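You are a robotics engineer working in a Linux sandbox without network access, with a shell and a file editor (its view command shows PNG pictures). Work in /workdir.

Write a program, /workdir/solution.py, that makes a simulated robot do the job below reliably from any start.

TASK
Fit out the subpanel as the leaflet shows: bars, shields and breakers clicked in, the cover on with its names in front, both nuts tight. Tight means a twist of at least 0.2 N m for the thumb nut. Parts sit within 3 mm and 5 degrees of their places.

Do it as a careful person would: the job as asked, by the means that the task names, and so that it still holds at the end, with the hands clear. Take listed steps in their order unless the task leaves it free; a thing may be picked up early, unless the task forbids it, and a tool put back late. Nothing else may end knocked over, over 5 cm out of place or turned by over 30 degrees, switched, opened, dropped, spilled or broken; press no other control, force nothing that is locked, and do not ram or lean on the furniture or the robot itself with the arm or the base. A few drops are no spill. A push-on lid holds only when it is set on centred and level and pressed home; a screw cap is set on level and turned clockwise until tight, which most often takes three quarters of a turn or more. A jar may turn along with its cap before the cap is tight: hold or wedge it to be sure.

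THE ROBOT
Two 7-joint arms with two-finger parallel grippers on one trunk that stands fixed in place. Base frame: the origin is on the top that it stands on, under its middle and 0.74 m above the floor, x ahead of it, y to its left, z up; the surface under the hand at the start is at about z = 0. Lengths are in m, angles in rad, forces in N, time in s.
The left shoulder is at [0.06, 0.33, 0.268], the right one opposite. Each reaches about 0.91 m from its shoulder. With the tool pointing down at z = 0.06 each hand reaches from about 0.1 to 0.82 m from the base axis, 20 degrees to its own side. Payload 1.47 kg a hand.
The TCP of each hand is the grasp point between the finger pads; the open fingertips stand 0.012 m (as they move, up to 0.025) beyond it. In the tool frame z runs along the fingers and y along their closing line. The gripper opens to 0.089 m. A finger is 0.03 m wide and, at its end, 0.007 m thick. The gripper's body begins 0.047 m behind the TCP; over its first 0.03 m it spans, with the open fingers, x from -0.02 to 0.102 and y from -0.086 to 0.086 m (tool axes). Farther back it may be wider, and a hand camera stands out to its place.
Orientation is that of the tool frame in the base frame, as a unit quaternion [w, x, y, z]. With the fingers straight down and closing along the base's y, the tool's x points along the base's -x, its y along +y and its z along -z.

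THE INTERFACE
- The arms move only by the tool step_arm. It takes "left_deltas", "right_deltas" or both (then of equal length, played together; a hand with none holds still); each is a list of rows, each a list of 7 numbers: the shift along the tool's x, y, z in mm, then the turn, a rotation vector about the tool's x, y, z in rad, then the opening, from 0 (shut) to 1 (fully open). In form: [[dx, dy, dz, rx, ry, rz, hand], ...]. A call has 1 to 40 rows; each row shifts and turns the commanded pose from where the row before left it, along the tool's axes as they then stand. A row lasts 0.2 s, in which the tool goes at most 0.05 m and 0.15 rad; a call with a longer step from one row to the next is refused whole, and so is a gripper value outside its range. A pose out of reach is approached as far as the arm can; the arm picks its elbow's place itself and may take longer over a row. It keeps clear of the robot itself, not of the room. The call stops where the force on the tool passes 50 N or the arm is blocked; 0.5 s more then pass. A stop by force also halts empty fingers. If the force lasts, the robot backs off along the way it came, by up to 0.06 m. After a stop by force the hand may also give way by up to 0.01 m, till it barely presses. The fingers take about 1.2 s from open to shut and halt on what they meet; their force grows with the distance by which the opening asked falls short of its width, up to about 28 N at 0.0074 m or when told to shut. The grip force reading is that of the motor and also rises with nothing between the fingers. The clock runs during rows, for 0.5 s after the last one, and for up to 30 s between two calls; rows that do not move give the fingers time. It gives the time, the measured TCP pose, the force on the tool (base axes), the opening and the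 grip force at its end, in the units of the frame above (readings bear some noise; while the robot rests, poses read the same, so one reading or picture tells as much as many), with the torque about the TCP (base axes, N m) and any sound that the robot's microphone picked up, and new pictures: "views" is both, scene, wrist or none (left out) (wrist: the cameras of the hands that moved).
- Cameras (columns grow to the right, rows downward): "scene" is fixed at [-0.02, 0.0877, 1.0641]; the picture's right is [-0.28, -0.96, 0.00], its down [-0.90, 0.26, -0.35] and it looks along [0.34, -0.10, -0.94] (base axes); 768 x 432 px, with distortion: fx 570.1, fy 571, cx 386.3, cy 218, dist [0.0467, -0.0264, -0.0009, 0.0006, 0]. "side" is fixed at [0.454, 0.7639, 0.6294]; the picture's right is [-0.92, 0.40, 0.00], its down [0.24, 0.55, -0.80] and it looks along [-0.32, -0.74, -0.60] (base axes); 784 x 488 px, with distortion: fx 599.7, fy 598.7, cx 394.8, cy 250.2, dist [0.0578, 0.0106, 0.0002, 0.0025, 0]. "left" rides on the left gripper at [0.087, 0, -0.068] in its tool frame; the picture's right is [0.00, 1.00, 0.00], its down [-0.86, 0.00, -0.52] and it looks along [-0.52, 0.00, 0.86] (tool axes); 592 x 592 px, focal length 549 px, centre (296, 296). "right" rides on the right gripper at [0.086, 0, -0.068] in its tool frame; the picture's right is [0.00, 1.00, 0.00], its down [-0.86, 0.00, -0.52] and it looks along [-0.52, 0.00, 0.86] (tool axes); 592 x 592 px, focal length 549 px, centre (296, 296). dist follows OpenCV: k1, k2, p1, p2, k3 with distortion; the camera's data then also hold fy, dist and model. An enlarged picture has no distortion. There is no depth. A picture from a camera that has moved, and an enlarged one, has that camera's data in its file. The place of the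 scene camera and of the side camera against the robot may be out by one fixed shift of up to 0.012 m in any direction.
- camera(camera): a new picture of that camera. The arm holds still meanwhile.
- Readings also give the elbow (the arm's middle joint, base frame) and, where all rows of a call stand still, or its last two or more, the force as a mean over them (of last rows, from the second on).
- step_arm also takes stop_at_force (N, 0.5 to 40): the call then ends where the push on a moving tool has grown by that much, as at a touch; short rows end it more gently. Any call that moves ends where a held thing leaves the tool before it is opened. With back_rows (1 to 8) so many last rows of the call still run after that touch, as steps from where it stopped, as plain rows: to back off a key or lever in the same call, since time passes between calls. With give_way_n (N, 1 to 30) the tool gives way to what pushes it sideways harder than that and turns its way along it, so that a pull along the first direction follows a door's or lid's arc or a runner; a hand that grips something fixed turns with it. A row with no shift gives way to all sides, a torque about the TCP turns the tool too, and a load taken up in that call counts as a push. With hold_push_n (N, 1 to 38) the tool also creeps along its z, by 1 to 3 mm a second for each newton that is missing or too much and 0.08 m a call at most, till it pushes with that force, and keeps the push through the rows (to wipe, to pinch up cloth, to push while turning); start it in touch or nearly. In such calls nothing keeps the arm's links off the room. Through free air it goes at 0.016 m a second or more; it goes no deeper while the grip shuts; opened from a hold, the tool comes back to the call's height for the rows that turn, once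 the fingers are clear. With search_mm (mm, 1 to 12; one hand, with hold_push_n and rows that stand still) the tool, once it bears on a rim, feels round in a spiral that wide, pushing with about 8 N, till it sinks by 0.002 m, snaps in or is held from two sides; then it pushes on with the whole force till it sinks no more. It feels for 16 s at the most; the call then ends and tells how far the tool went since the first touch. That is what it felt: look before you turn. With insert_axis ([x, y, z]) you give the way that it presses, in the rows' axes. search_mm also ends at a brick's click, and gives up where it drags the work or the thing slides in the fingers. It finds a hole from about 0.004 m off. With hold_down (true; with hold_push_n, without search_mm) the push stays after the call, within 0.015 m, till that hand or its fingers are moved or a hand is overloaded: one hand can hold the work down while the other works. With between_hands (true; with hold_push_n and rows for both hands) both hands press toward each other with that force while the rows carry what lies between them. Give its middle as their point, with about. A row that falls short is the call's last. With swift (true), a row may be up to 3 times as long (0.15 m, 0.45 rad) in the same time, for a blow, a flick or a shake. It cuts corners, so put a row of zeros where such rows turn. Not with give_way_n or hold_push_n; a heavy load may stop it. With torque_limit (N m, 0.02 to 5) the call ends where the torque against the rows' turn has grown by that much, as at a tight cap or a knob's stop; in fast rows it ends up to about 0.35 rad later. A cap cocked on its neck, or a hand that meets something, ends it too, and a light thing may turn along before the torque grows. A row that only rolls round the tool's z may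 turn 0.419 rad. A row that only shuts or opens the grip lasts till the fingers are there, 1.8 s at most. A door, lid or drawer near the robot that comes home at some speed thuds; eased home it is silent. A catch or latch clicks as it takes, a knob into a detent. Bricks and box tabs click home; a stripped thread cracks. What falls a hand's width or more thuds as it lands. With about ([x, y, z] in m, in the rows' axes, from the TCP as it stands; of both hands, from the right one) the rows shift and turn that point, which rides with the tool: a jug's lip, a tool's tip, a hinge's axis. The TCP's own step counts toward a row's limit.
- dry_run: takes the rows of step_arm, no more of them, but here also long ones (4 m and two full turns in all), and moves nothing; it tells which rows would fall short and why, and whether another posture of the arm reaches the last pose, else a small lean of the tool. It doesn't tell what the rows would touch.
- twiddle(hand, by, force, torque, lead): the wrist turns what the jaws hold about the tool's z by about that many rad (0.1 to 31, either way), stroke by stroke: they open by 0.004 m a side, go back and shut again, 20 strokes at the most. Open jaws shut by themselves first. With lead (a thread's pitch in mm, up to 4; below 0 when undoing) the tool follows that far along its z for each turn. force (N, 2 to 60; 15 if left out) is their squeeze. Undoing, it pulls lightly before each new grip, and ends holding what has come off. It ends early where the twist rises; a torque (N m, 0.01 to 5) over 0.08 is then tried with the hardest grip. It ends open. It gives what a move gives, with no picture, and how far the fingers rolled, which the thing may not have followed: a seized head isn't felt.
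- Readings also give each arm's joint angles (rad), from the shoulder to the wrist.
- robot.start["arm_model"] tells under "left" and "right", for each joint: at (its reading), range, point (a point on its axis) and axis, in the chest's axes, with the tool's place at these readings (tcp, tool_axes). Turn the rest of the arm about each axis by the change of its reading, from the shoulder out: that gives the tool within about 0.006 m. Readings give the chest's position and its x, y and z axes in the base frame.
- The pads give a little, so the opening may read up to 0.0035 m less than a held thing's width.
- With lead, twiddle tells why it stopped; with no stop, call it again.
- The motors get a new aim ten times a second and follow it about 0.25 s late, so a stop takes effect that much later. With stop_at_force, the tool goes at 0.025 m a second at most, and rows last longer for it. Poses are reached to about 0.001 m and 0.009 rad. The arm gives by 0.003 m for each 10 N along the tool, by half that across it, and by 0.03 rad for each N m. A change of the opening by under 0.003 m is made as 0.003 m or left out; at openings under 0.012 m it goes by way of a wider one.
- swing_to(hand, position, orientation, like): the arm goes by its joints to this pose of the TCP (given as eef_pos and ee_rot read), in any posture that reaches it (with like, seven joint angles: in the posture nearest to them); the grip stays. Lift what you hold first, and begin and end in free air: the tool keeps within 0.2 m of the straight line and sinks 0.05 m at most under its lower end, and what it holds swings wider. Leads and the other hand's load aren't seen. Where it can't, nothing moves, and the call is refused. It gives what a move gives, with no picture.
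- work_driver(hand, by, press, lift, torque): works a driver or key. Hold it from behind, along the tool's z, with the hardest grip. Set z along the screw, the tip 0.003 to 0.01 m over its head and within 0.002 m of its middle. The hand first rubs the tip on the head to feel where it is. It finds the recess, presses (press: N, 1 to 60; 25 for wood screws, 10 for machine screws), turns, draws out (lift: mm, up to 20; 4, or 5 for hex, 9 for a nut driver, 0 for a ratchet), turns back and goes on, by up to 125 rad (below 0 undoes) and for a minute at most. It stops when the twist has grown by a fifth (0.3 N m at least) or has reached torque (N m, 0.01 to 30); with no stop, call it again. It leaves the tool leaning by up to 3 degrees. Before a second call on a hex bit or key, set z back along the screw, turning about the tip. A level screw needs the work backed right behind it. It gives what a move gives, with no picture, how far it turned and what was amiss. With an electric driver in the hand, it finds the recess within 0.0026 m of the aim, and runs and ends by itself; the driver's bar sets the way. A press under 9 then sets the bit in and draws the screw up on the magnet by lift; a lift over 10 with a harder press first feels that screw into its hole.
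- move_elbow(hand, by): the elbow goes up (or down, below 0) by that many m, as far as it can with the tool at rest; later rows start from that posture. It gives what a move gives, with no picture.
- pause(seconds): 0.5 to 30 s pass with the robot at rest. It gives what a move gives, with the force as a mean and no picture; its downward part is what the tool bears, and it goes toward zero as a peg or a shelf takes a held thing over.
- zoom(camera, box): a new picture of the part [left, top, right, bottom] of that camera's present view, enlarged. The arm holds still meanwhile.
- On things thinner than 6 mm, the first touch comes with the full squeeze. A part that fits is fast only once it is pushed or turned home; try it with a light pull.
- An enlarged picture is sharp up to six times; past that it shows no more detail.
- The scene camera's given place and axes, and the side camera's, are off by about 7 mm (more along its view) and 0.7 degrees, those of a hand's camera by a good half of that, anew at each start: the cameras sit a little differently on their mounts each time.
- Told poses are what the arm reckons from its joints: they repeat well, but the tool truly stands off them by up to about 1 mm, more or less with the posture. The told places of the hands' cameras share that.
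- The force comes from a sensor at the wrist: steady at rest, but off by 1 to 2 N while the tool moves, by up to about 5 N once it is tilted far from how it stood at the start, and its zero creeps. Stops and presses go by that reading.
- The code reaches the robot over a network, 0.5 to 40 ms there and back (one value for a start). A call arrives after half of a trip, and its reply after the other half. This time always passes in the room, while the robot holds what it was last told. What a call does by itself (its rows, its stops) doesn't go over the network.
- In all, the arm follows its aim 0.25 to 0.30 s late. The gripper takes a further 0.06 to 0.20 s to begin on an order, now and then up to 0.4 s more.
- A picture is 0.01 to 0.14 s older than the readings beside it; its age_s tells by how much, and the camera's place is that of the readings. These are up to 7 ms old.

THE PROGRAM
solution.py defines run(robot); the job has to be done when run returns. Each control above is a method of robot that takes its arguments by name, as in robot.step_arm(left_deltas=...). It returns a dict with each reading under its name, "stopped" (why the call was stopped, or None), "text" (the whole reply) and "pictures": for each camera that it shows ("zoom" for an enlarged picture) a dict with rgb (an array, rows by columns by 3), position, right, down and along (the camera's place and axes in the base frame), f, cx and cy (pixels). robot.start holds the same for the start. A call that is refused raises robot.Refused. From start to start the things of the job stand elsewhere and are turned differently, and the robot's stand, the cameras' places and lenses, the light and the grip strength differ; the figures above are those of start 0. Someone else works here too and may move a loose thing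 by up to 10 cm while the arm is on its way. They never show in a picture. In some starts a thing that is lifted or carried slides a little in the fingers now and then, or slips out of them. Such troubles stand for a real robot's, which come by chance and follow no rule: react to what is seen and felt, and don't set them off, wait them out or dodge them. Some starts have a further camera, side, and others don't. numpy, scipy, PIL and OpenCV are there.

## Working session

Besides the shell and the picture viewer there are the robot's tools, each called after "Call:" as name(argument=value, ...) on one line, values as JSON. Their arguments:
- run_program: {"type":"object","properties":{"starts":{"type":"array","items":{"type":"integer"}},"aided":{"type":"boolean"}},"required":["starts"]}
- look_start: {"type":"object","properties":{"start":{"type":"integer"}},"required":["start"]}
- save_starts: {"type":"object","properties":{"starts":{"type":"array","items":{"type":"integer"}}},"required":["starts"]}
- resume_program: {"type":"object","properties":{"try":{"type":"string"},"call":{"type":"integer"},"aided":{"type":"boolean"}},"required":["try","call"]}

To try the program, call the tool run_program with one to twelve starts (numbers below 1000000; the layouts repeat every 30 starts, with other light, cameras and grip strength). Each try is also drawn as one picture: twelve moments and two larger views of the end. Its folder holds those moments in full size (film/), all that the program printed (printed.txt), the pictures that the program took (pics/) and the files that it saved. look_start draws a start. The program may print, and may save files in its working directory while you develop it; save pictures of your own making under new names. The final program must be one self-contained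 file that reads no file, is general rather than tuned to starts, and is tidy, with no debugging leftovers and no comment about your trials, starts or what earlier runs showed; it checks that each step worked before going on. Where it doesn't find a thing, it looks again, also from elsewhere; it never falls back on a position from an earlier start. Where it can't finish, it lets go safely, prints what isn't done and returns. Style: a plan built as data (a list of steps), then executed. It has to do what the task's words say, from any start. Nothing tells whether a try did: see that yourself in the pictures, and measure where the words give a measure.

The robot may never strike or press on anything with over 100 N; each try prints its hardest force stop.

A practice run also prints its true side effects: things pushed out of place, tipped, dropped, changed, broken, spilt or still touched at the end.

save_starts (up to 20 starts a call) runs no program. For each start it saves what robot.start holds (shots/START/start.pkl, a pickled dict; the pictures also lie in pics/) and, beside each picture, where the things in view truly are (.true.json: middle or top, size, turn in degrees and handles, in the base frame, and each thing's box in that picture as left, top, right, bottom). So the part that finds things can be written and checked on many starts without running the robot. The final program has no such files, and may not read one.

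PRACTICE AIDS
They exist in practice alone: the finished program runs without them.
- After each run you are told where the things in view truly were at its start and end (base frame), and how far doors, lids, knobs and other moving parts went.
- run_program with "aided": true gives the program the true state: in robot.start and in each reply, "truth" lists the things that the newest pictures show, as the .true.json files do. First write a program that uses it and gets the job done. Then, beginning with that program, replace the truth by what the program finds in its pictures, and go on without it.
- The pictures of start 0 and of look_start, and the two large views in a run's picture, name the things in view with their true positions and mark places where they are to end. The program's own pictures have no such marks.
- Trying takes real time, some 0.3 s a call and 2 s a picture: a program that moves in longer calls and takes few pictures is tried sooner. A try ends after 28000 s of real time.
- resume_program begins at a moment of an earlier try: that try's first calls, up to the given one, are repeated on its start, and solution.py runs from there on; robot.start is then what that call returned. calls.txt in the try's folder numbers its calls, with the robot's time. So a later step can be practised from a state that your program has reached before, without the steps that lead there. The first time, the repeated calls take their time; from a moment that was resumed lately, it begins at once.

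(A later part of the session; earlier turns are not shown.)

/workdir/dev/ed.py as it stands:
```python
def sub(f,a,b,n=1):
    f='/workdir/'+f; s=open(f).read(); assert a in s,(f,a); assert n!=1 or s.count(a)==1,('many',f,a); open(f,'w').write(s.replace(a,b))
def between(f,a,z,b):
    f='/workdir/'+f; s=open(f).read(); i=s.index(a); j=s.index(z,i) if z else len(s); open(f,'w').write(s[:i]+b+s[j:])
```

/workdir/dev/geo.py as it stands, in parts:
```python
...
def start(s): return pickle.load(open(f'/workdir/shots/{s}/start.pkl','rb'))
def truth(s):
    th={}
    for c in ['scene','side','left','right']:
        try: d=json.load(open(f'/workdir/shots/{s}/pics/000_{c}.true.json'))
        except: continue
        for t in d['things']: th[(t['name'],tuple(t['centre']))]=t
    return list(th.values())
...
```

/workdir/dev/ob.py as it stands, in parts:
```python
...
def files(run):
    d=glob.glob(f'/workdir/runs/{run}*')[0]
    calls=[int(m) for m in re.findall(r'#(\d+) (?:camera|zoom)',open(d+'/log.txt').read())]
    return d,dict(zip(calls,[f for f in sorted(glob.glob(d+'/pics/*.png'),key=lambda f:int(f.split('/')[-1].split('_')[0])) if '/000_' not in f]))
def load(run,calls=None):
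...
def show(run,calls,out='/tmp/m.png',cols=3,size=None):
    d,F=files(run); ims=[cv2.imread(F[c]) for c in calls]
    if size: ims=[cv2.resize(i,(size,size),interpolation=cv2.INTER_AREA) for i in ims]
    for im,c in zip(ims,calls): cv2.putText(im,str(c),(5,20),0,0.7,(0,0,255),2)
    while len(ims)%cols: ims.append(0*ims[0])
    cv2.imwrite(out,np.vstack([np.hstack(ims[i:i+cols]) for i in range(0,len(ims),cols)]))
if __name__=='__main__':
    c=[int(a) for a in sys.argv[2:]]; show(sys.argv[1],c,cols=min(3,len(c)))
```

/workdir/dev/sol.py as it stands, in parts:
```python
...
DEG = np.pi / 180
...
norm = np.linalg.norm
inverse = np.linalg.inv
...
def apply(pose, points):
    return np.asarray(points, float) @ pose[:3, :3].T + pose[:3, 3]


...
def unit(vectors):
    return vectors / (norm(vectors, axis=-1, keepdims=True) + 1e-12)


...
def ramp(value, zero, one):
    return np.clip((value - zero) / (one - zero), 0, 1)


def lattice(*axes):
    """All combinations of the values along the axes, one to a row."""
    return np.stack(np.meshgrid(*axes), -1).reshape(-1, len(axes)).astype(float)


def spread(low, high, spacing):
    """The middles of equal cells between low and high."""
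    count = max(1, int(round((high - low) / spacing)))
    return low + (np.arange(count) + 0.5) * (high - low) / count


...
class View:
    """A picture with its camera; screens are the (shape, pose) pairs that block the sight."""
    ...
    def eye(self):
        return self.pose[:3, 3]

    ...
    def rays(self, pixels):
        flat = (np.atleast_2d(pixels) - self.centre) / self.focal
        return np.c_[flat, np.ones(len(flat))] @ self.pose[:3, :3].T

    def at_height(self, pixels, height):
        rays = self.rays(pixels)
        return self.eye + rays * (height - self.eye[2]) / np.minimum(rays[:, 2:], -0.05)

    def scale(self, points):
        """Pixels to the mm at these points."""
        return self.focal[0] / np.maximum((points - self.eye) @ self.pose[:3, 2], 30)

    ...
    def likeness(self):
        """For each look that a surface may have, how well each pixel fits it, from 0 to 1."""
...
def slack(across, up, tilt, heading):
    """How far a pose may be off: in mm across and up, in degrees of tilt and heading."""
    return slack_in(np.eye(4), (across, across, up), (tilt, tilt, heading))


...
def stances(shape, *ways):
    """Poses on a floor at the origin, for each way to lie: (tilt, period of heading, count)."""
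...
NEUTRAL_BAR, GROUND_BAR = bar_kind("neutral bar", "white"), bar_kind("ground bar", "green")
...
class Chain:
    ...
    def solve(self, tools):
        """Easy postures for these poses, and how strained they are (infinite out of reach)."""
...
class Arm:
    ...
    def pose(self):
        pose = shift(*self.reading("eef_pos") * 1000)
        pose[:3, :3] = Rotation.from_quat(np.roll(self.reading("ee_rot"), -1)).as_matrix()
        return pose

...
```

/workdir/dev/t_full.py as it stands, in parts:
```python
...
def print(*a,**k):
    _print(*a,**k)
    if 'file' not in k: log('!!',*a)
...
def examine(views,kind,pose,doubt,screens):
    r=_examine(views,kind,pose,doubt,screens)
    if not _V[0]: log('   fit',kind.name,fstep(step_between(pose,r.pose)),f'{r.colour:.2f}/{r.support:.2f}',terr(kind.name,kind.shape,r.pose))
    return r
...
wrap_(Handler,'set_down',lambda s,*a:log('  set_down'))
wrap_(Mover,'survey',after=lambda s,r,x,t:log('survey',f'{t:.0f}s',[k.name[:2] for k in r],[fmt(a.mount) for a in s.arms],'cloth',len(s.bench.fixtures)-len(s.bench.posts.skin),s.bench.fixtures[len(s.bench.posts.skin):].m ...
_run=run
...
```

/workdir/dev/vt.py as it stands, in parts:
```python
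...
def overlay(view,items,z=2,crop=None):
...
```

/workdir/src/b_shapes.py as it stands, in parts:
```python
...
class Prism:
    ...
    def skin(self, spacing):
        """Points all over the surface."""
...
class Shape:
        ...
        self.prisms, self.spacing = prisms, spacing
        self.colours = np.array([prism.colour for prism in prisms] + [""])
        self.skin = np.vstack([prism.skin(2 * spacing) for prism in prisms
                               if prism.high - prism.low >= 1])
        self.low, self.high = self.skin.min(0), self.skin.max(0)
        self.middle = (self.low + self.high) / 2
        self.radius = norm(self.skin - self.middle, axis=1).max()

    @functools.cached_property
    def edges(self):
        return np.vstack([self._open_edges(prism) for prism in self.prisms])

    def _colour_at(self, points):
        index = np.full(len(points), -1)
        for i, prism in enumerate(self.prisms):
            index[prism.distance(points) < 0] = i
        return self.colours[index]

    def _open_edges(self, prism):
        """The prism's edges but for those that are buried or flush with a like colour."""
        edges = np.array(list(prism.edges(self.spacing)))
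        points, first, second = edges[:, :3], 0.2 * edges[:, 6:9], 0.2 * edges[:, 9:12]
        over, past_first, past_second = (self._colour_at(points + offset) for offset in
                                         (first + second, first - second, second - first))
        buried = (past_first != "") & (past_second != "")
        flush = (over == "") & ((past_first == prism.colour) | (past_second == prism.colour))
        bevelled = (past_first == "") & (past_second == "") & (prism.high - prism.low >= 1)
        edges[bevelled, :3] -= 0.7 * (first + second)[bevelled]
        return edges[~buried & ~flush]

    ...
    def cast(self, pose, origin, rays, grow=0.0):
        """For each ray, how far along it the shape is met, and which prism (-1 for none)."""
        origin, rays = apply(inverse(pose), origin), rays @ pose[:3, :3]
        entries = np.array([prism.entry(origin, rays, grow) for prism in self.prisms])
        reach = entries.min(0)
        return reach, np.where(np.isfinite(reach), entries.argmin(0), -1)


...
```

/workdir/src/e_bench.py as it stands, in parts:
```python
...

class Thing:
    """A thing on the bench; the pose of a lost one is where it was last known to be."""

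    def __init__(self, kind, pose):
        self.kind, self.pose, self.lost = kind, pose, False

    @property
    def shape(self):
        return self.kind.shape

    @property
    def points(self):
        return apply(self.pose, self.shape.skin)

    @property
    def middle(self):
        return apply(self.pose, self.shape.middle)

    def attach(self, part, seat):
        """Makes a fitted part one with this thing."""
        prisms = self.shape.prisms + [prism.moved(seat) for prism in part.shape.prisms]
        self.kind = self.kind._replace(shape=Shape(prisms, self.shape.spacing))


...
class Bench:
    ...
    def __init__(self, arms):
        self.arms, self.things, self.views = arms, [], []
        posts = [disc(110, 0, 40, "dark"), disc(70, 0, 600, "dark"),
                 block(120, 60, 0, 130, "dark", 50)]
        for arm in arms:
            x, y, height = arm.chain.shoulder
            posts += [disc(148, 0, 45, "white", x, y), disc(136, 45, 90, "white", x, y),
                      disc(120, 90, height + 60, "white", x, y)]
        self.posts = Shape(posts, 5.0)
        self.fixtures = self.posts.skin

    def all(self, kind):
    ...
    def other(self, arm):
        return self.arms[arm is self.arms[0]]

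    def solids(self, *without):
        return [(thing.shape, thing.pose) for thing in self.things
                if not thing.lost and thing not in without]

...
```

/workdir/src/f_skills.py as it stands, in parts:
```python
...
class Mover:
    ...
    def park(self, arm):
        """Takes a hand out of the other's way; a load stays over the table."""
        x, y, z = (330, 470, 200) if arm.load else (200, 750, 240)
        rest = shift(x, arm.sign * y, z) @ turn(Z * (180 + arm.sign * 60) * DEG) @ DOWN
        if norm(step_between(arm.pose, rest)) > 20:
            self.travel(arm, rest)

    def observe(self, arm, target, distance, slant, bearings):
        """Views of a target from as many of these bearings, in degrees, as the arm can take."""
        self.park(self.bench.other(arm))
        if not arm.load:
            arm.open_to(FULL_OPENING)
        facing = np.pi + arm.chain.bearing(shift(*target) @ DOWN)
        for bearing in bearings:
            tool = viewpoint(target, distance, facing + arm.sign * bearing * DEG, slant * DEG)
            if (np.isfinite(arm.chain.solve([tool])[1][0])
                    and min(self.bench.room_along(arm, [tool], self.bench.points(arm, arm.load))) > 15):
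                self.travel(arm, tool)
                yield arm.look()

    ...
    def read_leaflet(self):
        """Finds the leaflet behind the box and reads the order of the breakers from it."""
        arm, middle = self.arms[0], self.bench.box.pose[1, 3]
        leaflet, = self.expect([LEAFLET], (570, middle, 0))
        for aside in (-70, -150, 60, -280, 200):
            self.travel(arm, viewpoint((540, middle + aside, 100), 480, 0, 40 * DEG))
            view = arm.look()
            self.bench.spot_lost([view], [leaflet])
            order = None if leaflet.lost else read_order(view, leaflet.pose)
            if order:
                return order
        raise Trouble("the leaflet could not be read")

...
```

```bash
cd /workdir/dev && grep -E "^no|stopped" ../runs/019_start9/log.txt | cut -c1-200; python3 -c "
from ob import *
d,F=files('019'); show('019',list(F),size=460)"
```

```text
(no output)
```

View /tmp/m.png

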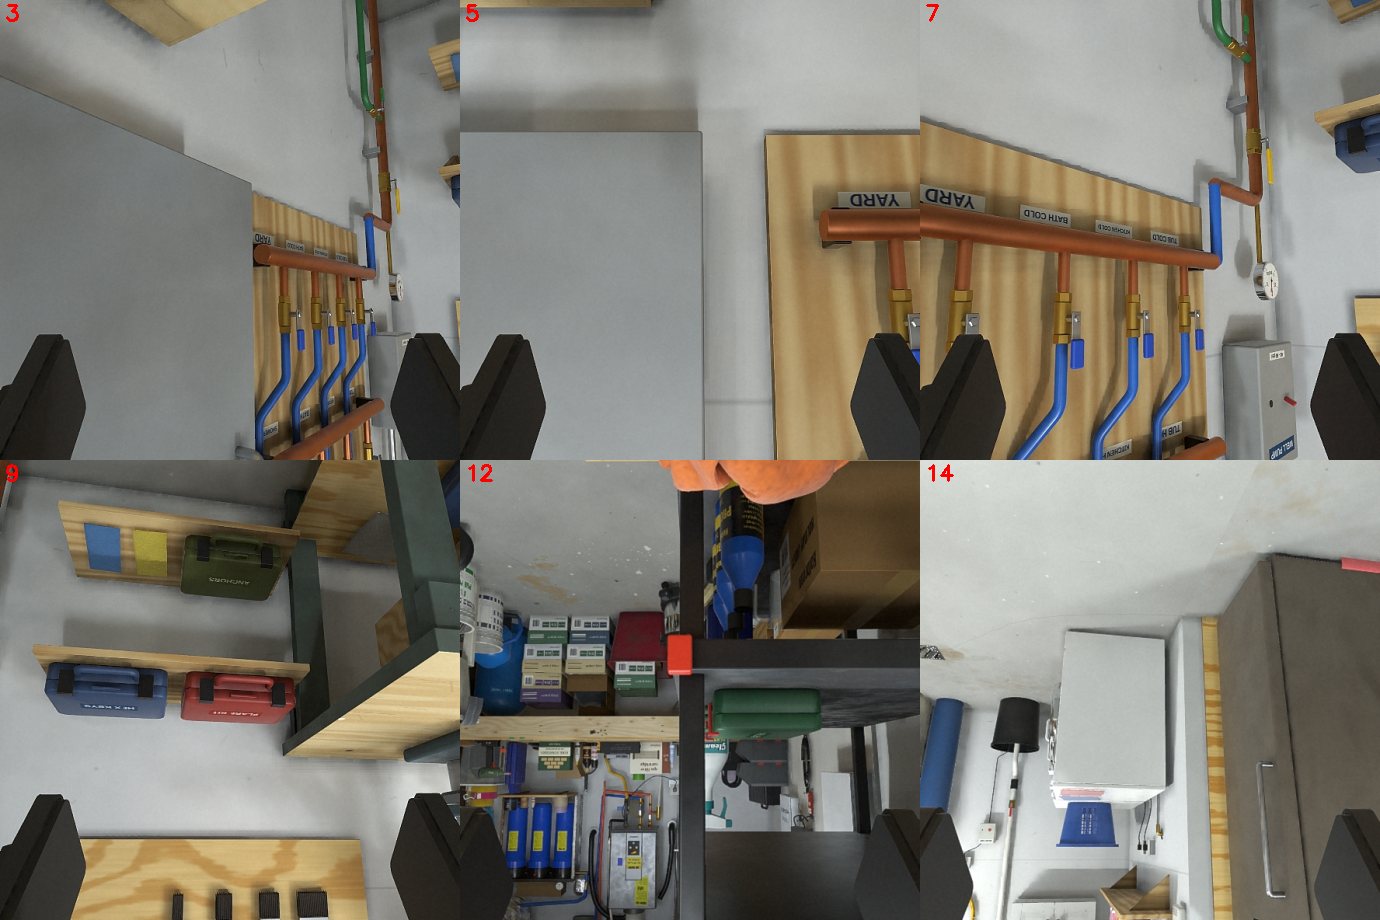

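```bash
cd /workdir/dev && python3 - <<'EOF'
from ob import *
d,F=files('019'); V={c:View(geo.pic(f)) for c,f in F.items()}
def tri(*obs):
    A=0;b=0
    for c,p in obs:
        r=unit(V[c].rays(np.array(p)*592/460)[0]); M=np.eye(3)-np.outer(r,r); A=A+M; b=b+M@V[c].eye
    return np.linalg.solve(A,b)
print('cabinet',tri((3,(252,182)),(5,(242,131))),'pipe',tri((3,(260,256)),(5,(362,225))),'corner',V[3].at_height(np.array((170,44))*592/460,0),V[5].at_height(np.array((190,6))*592/460,0))
print('cab edge',V[3].at_height(np.array((0,77))*592/460,tri((3,(252,182)),(5,(242,131)))[2]))
for n in range(30):
    s=pickle.load(open(f'/workdir/shots/{n}/start.pkl','rb')); T={t['name']:t for t in geo.truth(n)}
    print(n,(np.r_[s['left_eef_pos'],s['right_eef_pos']]*1000).round().astype(int),end=' | ' if n%2==0 else '\n')
EOF
grep -h "found leaflet" ../runs/01[3-8]*/log.txt
```

```text
cabinet [625.51 570.14 218.69] pipe [690.46 697.84 298.91] corner [[732.97 517.79   0.  ]] [[743.01 506.68   0.  ]]
cab edge [[628.33 236.16 218.69]]
0 [ 390   36  334  396 -359  290] | 1 [ 556    9  254  430 -406  256]
2 [ 424  184  252  438 -147  273] | 3 [ 461   45  247  375 -385  347]
4 [ 463   -3  311  446 -452  339] | 5 [ 391   28  328  379 -264  289]
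6 [ 387   58  309  374 -272  345] | 7 [ 372  122  313  383 -259  288]
8 [ 463   12  286  464 -473  349] | 9 [ 461  -34  226   68 -730  334]
10 [ 461   38  226  446 -451  276] | 11 [ 360  154  344  417 -202  298]
12 [ 459   55  227  350 -302  331] | 13 [ 463    0  301  355 -298  349]
14 [ 388   50  282  482 -392  295] | 15 [ 360  153  317  425 -184  256]
16 [ 444  130  261  387 -254  295] | 17 [ 459  -66  227  348 -494  335]
18 [ 519   34  323  432 -480  351] | 19 [ 460   40  249  450 -425  314]
20 [ 460   52  350  372 -275  308] | 21 [ 369  131  335  416 -203  321]
22 [ 462  -39  227  416 -440  295] | 23 [ 463   -9  338  442 -438  284]
24 [ 464   -2  355  419 -411  341] | 25 [ 497    1  326  437 -455  312]
26 [ 462    1  252  446 -460  268] | 27 [ 351  173  341  410 -214  306]
28 [ 384  -75  302  356 -529  356] | 29 [ 462   23  321  409 -416  282]
   found leaflet [577.8 -32.3 138.9] 
   found leaflet [577.7 -32.7 138.9] 
   found leaflet [577.9  22.  138.6] 
   found leaflet [570.3  20.1 142.8] 
   found leaflet [577.6  22.1 138.2] 
   found leaflet [581.6  18.7 136.6] 
```

```bash
cd /workdir/dev && python3 - <<'EOF'
from ed import *
sub('src/e_bench.py',"        self.fixtures = self.posts.skin\n","        self.fixtures = np.vstack([self.posts.skin, BACK_FENCE])\n")
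sub('src/e_bench.py',"\n\n\nclass Thing:","""
# Behind the table stand a wall, with fittings that jut out over it, and shelves.
BACK_FENCE = lattice(590, range(-900, 900, 20), range(170, 700, 20))


class Thing:""")
sub('src/f_skills.py',"else (200, 750, 240)","else (170, 700, 230)")
sub('src/f_skills.py',"""        for aside in (-70, -150""","""        self.park(self.bench.other(arm))
        for aside in (-70, -150""")
sub('src/b_shapes.py',"    def _colour_at(",'''    @functools.cached_property
    def patches(self):
        """Equal bits of the surface, seen from six sides: points, normals and colours."""
        found = []
        for normal in (X, Y, Z, -X, -Y, -Z):
            steps = [spread(low, high, self.radius / 7) if not along else low
                     for low, high, along in zip(self.low, self.high, normal)]
            origin = self.middle + 1e5 * normal
            rays = lattice(*steps) - origin
            found += [(origin + ray * reach, normal, self.colours[i]) for ray, reach, i
                      in zip(rays, *self.cast(np.eye(4), origin, rays)) if i >= 0]
        return [np.array(column) for column in zip(*found)]

    def _colour_at(''')
sub('dev/t_full.py',",'cloth',len(s.bench.fixtures)-len(s.bench.posts.skin),s.bench.fixtures[len(s.bench.posts.skin):].min(0,initial=999),s.bench.fixtures[len(s.bench.posts.skin):].max(0,initial=-999)","")
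EOF
./build.sh full
cat > nf.py <<'EOF'
from ob import *
SOURCES = {"red": ["red", "copper"], "green": ["green"], "blue": ["blue"],
           "yellow": ["yellow", "bore"], "brass": ["brass", "yellow", "copper"],
           "white": ["white", "metal"]}


def ridges(view):
    """For eight directions, where the picture has an edge that runs that way."""
    dx, dy = (cv2.Sobel(view.rgb, -1, *order) / 8 for order in ((1, 0), (0, 1)))
    strength = np.sqrt((dx ** 2 + dy ** 2).sum(2))
    doubled = np.arctan2(2 * (dx * dy).sum(2), (dx ** 2 - dy ** 2).sum(2))
    crest = (cv2.Canny(np.uint8(view.rgb), 16, 28, L2gradient=True) > 0) * strength / (strength + 8)
    return [np.float32(crest * ramp(-np.cos(doubled - i * np.pi / 4), 0.5, 0.9)) for i in range(8)]


class Clues:
    def __init__(self, view, kind, solids):
        self.view, self.shape = view, kind.shape
        columns, rows = (np.arange(2, length, 4) for length in view.size)
        reach, colours = view.cast(view.rays(lattice(columns, rows)), solids, 0.0)

        def picture(cells):
            return cv2.resize(cv2.dilate(np.float32(cells).reshape(len(rows), -1), None),
                              tuple(view.size), interpolation=cv2.INTER_NEAREST)

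        self.depth = picture(np.minimum(reach, 2000))
        self.gains = []
        for cue in kind.cues:
            known = np.isin(colours, SOURCES[cue.look] + ["paper", "ink"]) if cue.look in SOURCES else colours != ""
            self.gains.append(cue.weight * np.minimum(view.likeness[cue.look] - 0.4, 1 - picture(known)))
        self.on = [np.isin(kind.shape.patches[2], cue.colours) for cue in kind.cues]
        self.size = kind.shape.radius * view.scale(view.at_height(view.size / 2, 30)[0])
        self.ridges = ridges(view)

    def votes(self, points):
        blobs = cv2.GaussianBlur(sum(gain.clip(0) for gain in self.gains), (0, 0), self.size / 3, borderType=cv2.BORDER_CONSTANT)
        small = cv2.resize(blobs, None, fx=0.25, fy=0.25, interpolation=cv2.INTER_AREA)
        blobs = blobs - 0.7 * cv2.resize(cv2.GaussianBlur(small, (0, 0), self.size / 4), tuple(self.view.size))
        at, seen, _ = self.place(np.eye(4)[None], points)
        return np.sqrt(blobs.clip(0).ravel()[at[0]]) * seen[0], seen[0]

    def place(self, poses, points):
        """For each pose and point: its pixel's number, whether it is in sight, and the pixel."""
        local = np.float32(inverse(self.view.pose) @ poses)[:, :3] @ np.float32(np.c_[points, np.ones(len(points))].T)
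        depth = np.maximum(local[:, 2], 1)
        (u, v) = (local[:, i] / depth * np.float32(self.view.focal[i]) + np.float32(self.view.centre[i] + 0.5) for i in (0, 1))
        w, h = self.view.size
        seen = (u > 1) & (u < w - 1) & (v > 1) & (v < h - 1)
        at = (v.astype(np.int32) * np.int32(w) + u.astype(np.int32)) * seen
        return at, seen & (depth < self.depth.ravel()[at] + 4), (u, v)

    def focus(self, blur):
        self.lines = np.array([cv2.GaussianBlur(ridge, (0, 0), blur) * 2.5 * blur for ridge in self.ridges]).clip(0, 0.8).reshape(8, -1) - 0.2

    def rate(self, poses):
        eyes = np.float32((inverse(poses) @ self.view.pose)[:, :3, 3])

        def facing(points, normals):
            return eyes @ np.float32(normals.T) - np.float32((points * normals).sum(1))

        points, normals, _ = self.shape.patches
        at, seen, _ = self.place(poses, points)
        area = facing(points, normals).clip(0) * seen / norm(eyes - self.shape.middle, axis=1)[:, None].astype(np.float32)
        colour = sum((gain.ravel()[at[:, on]] * area[:, on]).sum(1) for gain, on in zip(self.gains, self.on)) * 4 / len(points)
        edges = self.shape.edges[::len(self.shape.edges) // EDGES + 1]
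        at, seen, (u, v) = self.place(poses, edges[:, :3])
        u2, v2 = self.place(poses, edges[:, :3] + edges[:, 3:6])[2]
        way = np.rint(np.arctan2(v2 - v, u2 - u) * np.float32(8 / np.pi)).astype(np.int32) % 8
        one, two = (facing(edges[:, :3], edges[:, i:i + 3]) > 0 for i in (6, 9))
        seen &= np.where(edges[:, 12] > 0, one ^ two, one | two)
        lines = (self.lines[way, at] * seen).sum(1) / (0.6 * (edges[:, 12] == 0).sum())
        return WC * colour + lines

EDGES, WC = 200, 3


def leads(clues, kind, count):
    height = apply(kind.stances[0][0], kind.shape.middle)[2]
    points = lattice(range(-40, 720, 8), range(-760, 760, 8), height + np.arange(-4, 80, 8))
    votes, seen = np.sum([clue.votes(points) for clue in clues], axis=0)
    votes = votes / (seen + 0.5)
    for _ in range(count):
        best = votes.argmax()
        if votes[best] < 0.04: return
        yield points[best], votes[best]
        votes[norm((points - points[best]) * (1, 1, 0.3), axis=1) < kind.shape.radius] = 0


def evolve(clues, kind, spot, seed=0):
    draw, shape = np.random.default_rng(seed), kind.shape
    def scatter(poses, across, turns):
        moved = poses.copy()
        moved[:, :3, :3] = Rotation.from_rotvec(draw.normal(size=(len(poses), 3)) * turns).as_matrix() @ poses[:, :3, :3]
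        moved[:, :3, 3] += (poses - moved)[:, :3, :3] @ shape.middle + draw.normal(size=(len(poses), 3)) * across
        return moved
    seeds = np.array([group[i % len(group)] for i in range(4000 // len(kind.stances)) for group in kind.stances])
    seeds[:, :3, 3] = spot - seeds[:, :3, :3] @ shape.middle
    poses = scatter(seeds, (shape.radius / 4, shape.radius / 4, 10), draw.choice([0, 0.2, 0.6], (len(seeds), 1)))
    corners = lattice(*zip(shape.low, shape.high))
    marks = np.array([apply(twin, corners) for twin in kind.twins])
    for size, keep in ((0.14, 40), (0.1, 30), (0.07, 24), (0.05, 16), (0.035, 10), (0.02, 6)):
        for clue in clues: clue.focus(np.clip(0.4 * size * clue.size, 1.2, 6))
        for _ in range(2):
            scores = sum(clue.rate(poses) for clue in clues) / len(clues)
            scores -= ramp((poses[:, 2, :3] @ shape.skin[::5].T).min(1) + poses[:, 2, 3], -2, -25)
            places, best = poses[:, None, :3, 3] + corners @ poses[:, :3, :3].transpose(0, 2, 1), []
            left=scores.copy()
            for _ in range(keep):
                best.append(left.argmax())
                alike = apply(poses[best[-1]], marks)
                flat=places.reshape(len(poses),-1); al=alike.reshape(len(alike),-1)
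                d=((flat**2).sum(1)[:,None]-2*flat@al.T+(al**2).sum(1)).min(1)/8
                left[d < (0.2 * shape.radius) ** 2] -= 10
            top, sc = poses[best], scores[best]
            young = top.repeat(720 // keep, 0); share = size * draw.uniform(0.3, 1.3, (len(young), 1))
            thin = shape.radius / norm((shape.high - shape.low) / 2 * (1 - np.eye(3)), axis=1)
            spin = Rotation.from_rotvec(draw.normal(size=(len(young), 3)) * share * thin).as_matrix()
            moved = young.copy(); moved[:, :3, :3] = young[:, :3, :3] @ spin
            moved[:, :3, 3] += (young - moved)[:, :3, :3] @ shape.middle + draw.normal(size=(len(young), 3)) * share * shape.radius * (0.5, 0.5, 1)
            poses = np.vstack([top, moved])
    return top, sc

def truth_at(run,call,name):
    d,F=files(run); import json
    return json.load(open(F[call].replace('.png','.true.json')))
def find(views,kind,solids,count=2,verbose=True):
    t=time.time(); clues=[Clues(v,kind,solids) for v in views]; out=[]; t1=time.time()
    for spot,vote in leads(clues,kind,count):
        t2=time.time(); top,sc=evolve(clues,kind,spot); t3=time.time()
        R=[examine(views,kind,p,slack(1.5,2,60/kind.shape.radius*1.5,60/kind.shape.radius),solids) for p in top[:4]]
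        if verbose: print(' lead',spot,f'{vote:.2f} t {t1-t:.1f} {t3-t2:.1f} {time.time()-t3:.1f}',' | '.join(f"{s:.2f} {q.colour:.2f}/{q.support:.2f} {apply(q.pose,kind.shape.middle).round().astype(int)} {np.arccos(q.pose[2,2])/DEG:.0f}" for s,q in zip(sc,R)))
        out+=R
    return sorted(out,key=merit,reverse=True)
if __name__=='__main__':
    V=load('016',[55,57,60,62]); 
    for calls in ([55,57],[60,62],[55,57,60,62]):
        views=[V[c] for c in calls]; solids=[(t.shape,t.pose) for t in views[0].things if not t.lost]
        R=find(views,NEUTRAL_BAR,solids)
    cv2.imwrite('/tmp/m.png',np.hstack([overlay(v,[(NEUTRAL_BAR.shape,R[0].pose)]+solids[:1],2,340) for v in views]))
EOF
python3 nf.py; ls ../runs/016_start1/pics | head -8
```

```text
 lead [ 376.  -272.    63.5] 0.24 t 0.3 0.5 0.2 0.35 0.31/0.44 [ 380 -261   66] 108 | 0.34 0.50/0.37 [ 387 -265   52] 108 | 0.32 0.30/0.46 [ 386 -260   65] 108 | 0.32 0.41/0.49 [ 373 -265   54] 109
 lead [ 328.  -104.    63.5] 0.23 t 0.3 0.4 0.3 0.89 0.53/0.86 [349 -93  59] 100 | 0.81 0.53/0.87 [349 -93  59] 100 | 0.68 0.47/0.67 [350 -92  60] 99 | 0.65 0.50/0.80 [ 351 -100   56] 164
 lead [ 328.  -104.    55.5] 0.21 t 0.2 0.4 0.3 0.92 0.42/0.84 [352 -93  58] 99 | 0.92 0.45/0.90 [351 -93  63] 101 | 0.91 0.43/0.81 [352 -94  56] 99 | 0.88 0.39/0.78 [352 -95  49] 99
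 lead [376.  -88.   71.5] 0.21 t 0.2 0.4 0.2 0.95 0.42/0.84 [352 -93  58] 99 | 0.93 0.45/0.88 [350 -93  63] 101 | 0.91 0.45/0.86 [350 -94  58] 100 | 0.89 0.45/0.90 [350 -93  62] 101
 lead [ 328.  -104.    55.5] 0.25 t 0.3 0.8 0.5 0.79 0.48/0.78 [350 -93  62] 101 | 0.75 0.48/0.79 [350 -93  62] 100 | 0.71 0.45/0.65 [350 -93  61] 100 | 0.71 0.42/0.64 [348 -93  67] 102
 lead [ 264.  -216.    55.5] 0.24 t 0.3 0.7 0.3 0.23 0.41/0.58 [ 274 -213   32] 111 | 0.20 0.48/0.38 [ 277 -214   32] 113 | 0.19 0.34/0.44 [ 263 -207   45] 113 | 0.18 0.50/0.36 [ 272 -209   40] 115
000_left.json
000_left.png
000_right.json
000_right.png
000_scene.json
000_scene.png
000_side.json
000_side.png
```

```bash
cd /workdir; ls; wc -l src/*.py dev/*.py; cat src/a_geometry.py src/b_shapes.py
```

```text
dev
pics
runs
shots
solution.py
src
start0
view
    91 src/a_geometry.py
   208 src/b_shapes.py
   272 src/c_vision.py
   195 src/c_vision2.py
   189 src/d_motion.py
   179 src/e_bench.py
   354 src/f_skills.py
   221 src/g_job.py
    53 dev/ba.py
    18 dev/caps.py
    14 dev/comp.py
    29 dev/debug.py
    30 dev/dims.py
    25 dev/dims2.py
     4 dev/ed.py
    26 dev/geo.py
    27 dev/kin.py
    39 dev/lib0.py
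    17 dev/montage.py
   139 dev/nf.py
    27 dev/ob.py
    28 dev/ortho.py
     8 dev/pk.py
    14 dev/pl.py
     9 dev/q.py
  1709 dev/sol.py
    32 dev/sweep.py
     9 dev/t1.py
    26 dev/t2.py
    12 dev/t3.py
    24 dev/t4.py
    34 dev/t_collect.py
    41 dev/t_full.py
    94 dev/t_phys.py
    18 dev/t_press.py
    31 dev/t_probe.py
    10 dev/t_room.py
    17 dev/t_swing.py
    22 dev/vt.py
  4295 total
"""Fits out the subpanel: bars, shields, breakers, cover and thumb nuts.

Every thing has a solid model that is matched to the pictures of the hand cameras. Lengths
are in mm and angles in rad; a pose is a 4 x 4 matrix, in the base frame unless said otherwise.
"""
import functools
import itertools
import operator
from collections import Counter, namedtuple

import cv2
import numpy as np
from scipy.ndimage import gaussian_filter1d, maximum_filter1d
from scipy.spatial import cKDTree
from scipy.spatial.transform import Rotation


class Trouble(Exception):
    """A step did not work out."""


# ---------------------------------------------------------------- geometry

X, Y, Z = np.eye(3)
DEG = np.pi / 180
DOWN = np.diag([-1.0, 1.0, -1.0, 1.0])
norm = np.linalg.norm
inverse = np.linalg.inv
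first = operator.itemgetter(0)


def shift(x=0.0, y=0.0, z=0.0):
    pose = np.eye(4)
    pose[:3, 3] = x, y, z
    return pose


def turn(vector):
    pose = np.eye(4)
    pose[:3, :3] = cv2.Rodrigues(np.array(vector, float))[0]
    return pose


def turn_of(pose):
    return Rotation.from_matrix(pose[..., :3, :3]).as_rotvec()


def apply(pose, points):
    return np.asarray(points, float) @ pose[:3, :3].T + pose[:3, 3]


def nudged(pose, step):
    """The pose shifted by step[:3] and turned about its own origin by step[3:]."""
    origin = pose[:3, 3]
    return shift(*(origin + step[:3])) @ turn(step[3:6]) @ shift(*-origin) @ pose


def step_between(start, goal):
    """The step with which nudged takes start to goal."""
    return np.r_[goal[:3, 3] - start[:3, 3], turn_of(goal @ inverse(start))]


def unit(vectors):
    return vectors / (norm(vectors, axis=-1, keepdims=True) + 1e-12)


def swing(start, goal):
    """The shortest turn, as a vector, that takes one direction to another."""
    axis = np.cross(start, goal)
    return unit(axis) * np.arctan2(norm(axis), start @ goal)


def wrap(angle):
    return (angle + np.pi) % (2 * np.pi) - np.pi


def ramp(value, zero, one):
    return np.clip((value - zero) / (one - zero), 0, 1)


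def lattice(*axes):
    """All combinations of the values along the axes, one to a row."""
    return np.stack(np.meshgrid(*axes), -1).reshape(-1, len(axes)).astype(float)


def spread(low, high, spacing):
    """The middles of equal cells between low and high."""
    count = max(1, int(round((high - low) / spacing)))
    return low + (np.arange(count) + 0.5) * (high - low) / count


# ---------------------------------------------------------------- solid models

class Prism:
    """A convex outline in x and y, drawn out from low to high in z."""

    def __init__(self, outline, low, high, colour, smooth=False):
        self.outline = np.array(outline, float)
        self.low, self.high, self.colour, self.smooth = low, high, colour, smooth
        self.sides = np.roll(self.outline, -1, axis=0) - self.outline
        outward = unit(np.c_[self.sides[:, 1], -self.sides[:, 0], np.zeros(len(self.sides))])
        self.normals = np.vstack([outward, Z, -Z])
        self.offsets = np.r_[(outward[:, :2] * self.outline).sum(1), high, -low]

    def moved(self, pose):
        """The prism at an upright pose."""
        return Prism(self.outline @ pose[:2, :2].T + pose[:2, 3], self.low + pose[2, 3],
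                     self.high + pose[2, 3], self.colour, self.smooth)

    def distance(self, points):
        return (self.normals @ points.T - self.offsets[:, None]).max(0)

    def entry(self, origin, rays, grow=0.0):
        """How far along each ray the prism begins; infinite where the ray misses it."""
        rate = self.normals @ rays.T + 1e-12
        reach = (self.offsets + grow - self.normals @ origin)[:, None] / rate
        near = np.where(rate < 0, reach, 0).max(0)
        far = np.where(rate > 0, reach, np.inf).min(0)
        return np.where((0 < near) & (near < far), near, np.inf)

    def edges(self, spacing):
        """Rows of: point, direction, the normals of both faces, and 1 on a smooth flank."""
        thin = self.high - self.low < 1
        levels = [(self.high, Z), (self.low, -Z)]
        if thin:
            del levels[int(self.low >= 0)]
        flanks = self.normals[:-2]
        for i, (corner, side) in enumerate(zip(self.outline, self.sides)):
            for share, (z, cap) in itertools.product(spread(0, 1, spacing / norm(side)), levels):
                yield np.r_[corner + share * side, z, unit(side), 0, flanks[i], cap, 0]
            for z in [] if thin else spread(self.low, self.high, spacing):
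                yield np.r_[corner, z, Z, flanks[i], flanks[i - 1], self.smooth]

    def skin(self, spacing):
        """Points all over the surface."""
        rim = np.vstack([corner + np.outer(np.arange(0, 1, spacing / norm(side)), side)
                         for corner, side in zip(self.outline, self.sides)])
        (x0, y0), (x1, y1) = self.outline.min(0), self.outline.max(0)
        caps = lattice(spread(x0, x1, spacing), spread(y0, y1, spacing), (self.low, self.high))
        levels = np.linspace(self.low, self.high, int((self.high - self.low) / spacing) + 2)
        return np.vstack([caps[self.distance(caps) < 1e-6]]
                         + [np.c_[rim, np.full(len(rim), z)] for z in levels])


def block(length, width, low, high, colour, x=0.0, y=0.0):
    corners = np.array([(-1, -1), (1, -1), (1, 1), (-1, 1)]) * (length / 2, width / 2)
    return Prism(corners + (x, y), low, high, colour)


def disc(diameter, low, high, colour, x=0.0, y=0.0, corners=24):
    angles = np.arange(corners) * 2 * np.pi / corners
    outline = np.c_[np.cos(angles), np.sin(angles)] * diameter / 2 / np.cos(np.pi / corners)
    return Prism(outline + (x, y), low, high, colour, smooth=True)


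def frame(outer, inner, low, high, colour, x=0.0, y=0.0):
    """Four walls round a rectangular opening."""
    end, side = (outer[0] - inner[0]) / 2, (outer[1] - inner[1]) / 2
    return [wall for sign in (-1, 1) for wall in (
        block(outer[0], side, low, high, colour, x, y + sign * (inner[1] + side) / 2),
        block(end, inner[1], low, high, colour, x + sign * (inner[0] + end) / 2, y))]


class Shape:
    """A rigid thing made of prisms."""

    def __init__(self, prisms, spacing=2.0):
        self.prisms, self.spacing = prisms, spacing
        self.colours = np.array([prism.colour for prism in prisms] + [""])
        self.skin = np.vstack([prism.skin(2 * spacing) for prism in prisms
                               if prism.high - prism.low >= 1])
        self.low, self.high = self.skin.min(0), self.skin.max(0)
        self.middle = (self.low + self.high) / 2
        self.radius = norm(self.skin - self.middle, axis=1).max()

    def edges(self):
        return np.vstack([self._open_edges(prism) for prism in self.prisms])

    def patches(self):
        """Equal bits of the surface, seen from six sides: points, normals and colours."""
        found = []
        for normal in (X, Y, Z, -X, -Y, -Z):
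            steps = [spread(low, high, self.radius / 7) if not along else low
                     for low, high, along in zip(self.low, self.high, normal)]
            origin = self.middle + 1e5 * normal
            rays = lattice(*steps) - origin
            found += [(origin + ray * reach, normal, self.colours[i]) for ray, reach, i
                      in zip(rays, *self.cast(np.eye(4), origin, rays)) if i >= 0]
        return [np.array(column) for column in zip(*found)]

    def _colour_at(self, points):
        index = np.full(len(points), -1)
        for i, prism in enumerate(self.prisms):
            index[prism.distance(points) < 0] = i
        return self.colours[index]

    def _open_edges(self, prism):
        """The prism's edges but for those that are buried or flush with a like colour."""
        edges = np.array(list(prism.edges(self.spacing)))
        points, first, second = edges[:, :3], 0.2 * edges[:, 6:9], 0.2 * edges[:, 9:12]
        over, past_first, past_second = (self._colour_at(points + offset) for offset in
                                         (first + second, first - second, second - first))
        buried = (past_first != "") & (past_second != "")
        flush = (over == "") & ((past_first == prism.colour) | (past_second == prism.colour))
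        bevelled = (past_first == "") & (past_second == "") & (prism.high - prism.low >= 1)
        edges[bevelled, :3] -= 0.7 * (first + second)[bevelled]
        return edges[~buried & ~flush]

    def near(self, pose, points, limit):
        """The points within about limit of the shape, in its frame, and their distances."""
        points = apply(inverse(pose), points)
        for axis in range(3):
            along = points[:, axis]
            points = points[(along > self.low[axis] - limit) & (along < self.high[axis] + limit)]
        return points, np.min([prism.distance(points) for prism in self.prisms], axis=0)

    def cast(self, pose, origin, rays, grow=0.0):
        """For each ray, how far along it the shape is met, and which prism (-1 for none)."""
        origin, rays = apply(inverse(pose), origin), rays @ pose[:3, :3]
        entries = np.array([prism.entry(origin, rays, grow) for prism in self.prisms])
        reach = entries.min(0)
        return reach, np.where(np.isfinite(reach), entries.argmin(0), -1)


SLOTS = [(i - 3.5) * 25.4 for i in range(8)]
SOCKETS = {"white": (-66.0, -61.2), "green": (36.0, -61.2)}
LUGS = [(-35.0, 60.0), (35.0, 60.0)]
STUDS = [(-103.0, 64.0), (103.0, -64.0)]
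FLOOR, SLOT_FLOOR, SOCKET_FLOOR, LUG_FOOT, RIM, STUD_TOP = 6.0, 14.0, 22.0, 22.0, 56.0, 72.0
PLATE, BOARD = 3.0, 9.0
TOP_VIEW, TOP_VIEW_SCALE = (135.6, -104.8), 0.394

BOX_SHAPE = Shape(
    [block(245, 175, 0, FLOOR, "grey"), *frame((245, 175), (239, 169), FLOOR, RIM, "grey"),
     block(207.2, 79.2, FLOOR, SLOT_FLOOR, "black"),
     *frame((206, 78.4), (200, 71.4), SLOT_FLOOR, 19, "black")]
    + [block(3.2, 71.4, SLOT_FLOOR, 19, "black", x + 12.7) for x in SLOTS[:-1]]
    + [block(14.1, 21.1, SLOT_FLOOR, SLOT_FLOOR + 0.3, "copper", x, 22.4) for x in SLOTS]
    + [prism for colour, at in SOCKETS.items() for prism in (
        block(80, 19, FLOOR, SOCKET_FLOOR, colour, *at),
        *frame((80, 19), (71, 12), SOCKET_FLOOR, 27, colour, *at))]
    + [prism for x, y in LUGS for prism in (block(25, 33.5, FLOOR, LUG_FOOT, "black", x, 57),
                                            disc(14, LUG_FOOT, 35, "metal", x, y))]
    + [prism for at in STUDS for prism in (disc(10.8, FLOOR, RIM, "metal", *at),
                                           disc(6, RIM, STUD_TOP, "metal", *at))], 3.0)
COVER_SHAPE = Shape(
    [*frame((245, 175), (205, 48.4), 0, PLATE, "grey"),
     block(203, 14, PLATE, PLATE + 0.1, "white", 0, -35),
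     block(60, 16, PLATE, PLATE + 0.1, "yellow", 75, 60)]
    + [block(50, 8, PLATE, 23, "black", 0, y) for y in (-60, 60)]
    + [disc(8.4, PLATE, PLATE + 0.1, "black", *at) for at in STUDS], 3.0)
SHIELD_SHAPE = Shape([disc(22.6, 0, 18, "yellow"), disc(18.2, 19.9, 20, "yellow"),
                      disc(14.6, -0.1, 0, "bore")], 1.5)
NUT_SHAPE = Shape([disc(26.4, 0, 16, "black"), disc(10, -0.05, 0, "brass"),
                   disc(10, 16, 16.05, "brass"), disc(5.6, -0.1, 0, "black"),
                   disc(5.6, 16, 16.1, "black")], 1.5)
LEAFLET_SHAPE = Shape(
    [block(420, 300, -4, 0, "paper"), block(96.4, 68, 0, 0.1, "ink", *TOP_VIEW)]
    + [block(0.7, 262, 0, 0.1, "ink", (i - 1.5) * 134.5, -12) for i in range(4)]
    + [block(403.5, 0.7, 0, 0.1, "ink", 0, i * 87.3 - 143) for i in range(4)], 5.0)


def bar_shape(colour):
    heads = "green" if colour == "green" else "metal"
    return Shape([block(70, 11, 0, 12, colour), block(66, 8, 12, 21, "metal")]
                 + [disc(6, 21, 23, heads, (i - 3.5) * 8.1, corners=12) for i in range(8)])


def breaker_shape(colour):
    return Shape([block(70, 21, 0, 6, "black"), block(76, 25, 6, 21.6, "black"),
                  block(76, 25, 21.6, 40, colour), block(46, 24, 40, 52, colour),
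                  block(20, 13, 52, 52.1, "black", 8.7), block(7.6, 11, 52, 60, "black", 7.7),
                  disc(8, 40, 40.9, "metal", -31)])


def tip_reach(opening):
    """How far the fingertips stand beyond the TCP; they swing on links 55 mm long."""
    return np.sqrt(55.0 ** 2 - (opening / 2 - 9) ** 2) - 30.0


@functools.lru_cache(maxsize=None)
def hand_shape(opening):
    """The gripper with its camera, in the tool frame; the two pads come first."""
    half, tip = opening / 2, tip_reach(opening)
    knuckle = 56 + 0.62 * half
    finger = [(32, half, half + 7.5, tip - 40, tip), (16, half, half + 13, tip - 40, tip - 9),
              (30, half + 3, half + 17, tip - 52, tip - 38),
              (24, half + 3, half + 27, tip - 62, tip - 46),
              (24, half + 3, half + 35, tip - 72, tip - 54), (13, 40, knuckle, -90, tip - 64)]
    return Shape([block(width, outer - inner, low, high, "black", 0, sign * (inner + outer) / 2)
                  for width, inner, outer, low, high in finger for sign in (-1, 1)]
                 + [block(56, 98, -90, -47, "white"), block(72, 96, -150, -90, "white"),
                    disc(80, -290, -150, "white", corners=12), block(26, 34, -120, -82, "black", -42),
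                    block(50, 12, -122, -86, "black", 55), block(36, 28, -97, -64, "black", 88)],
                 4.0)
```

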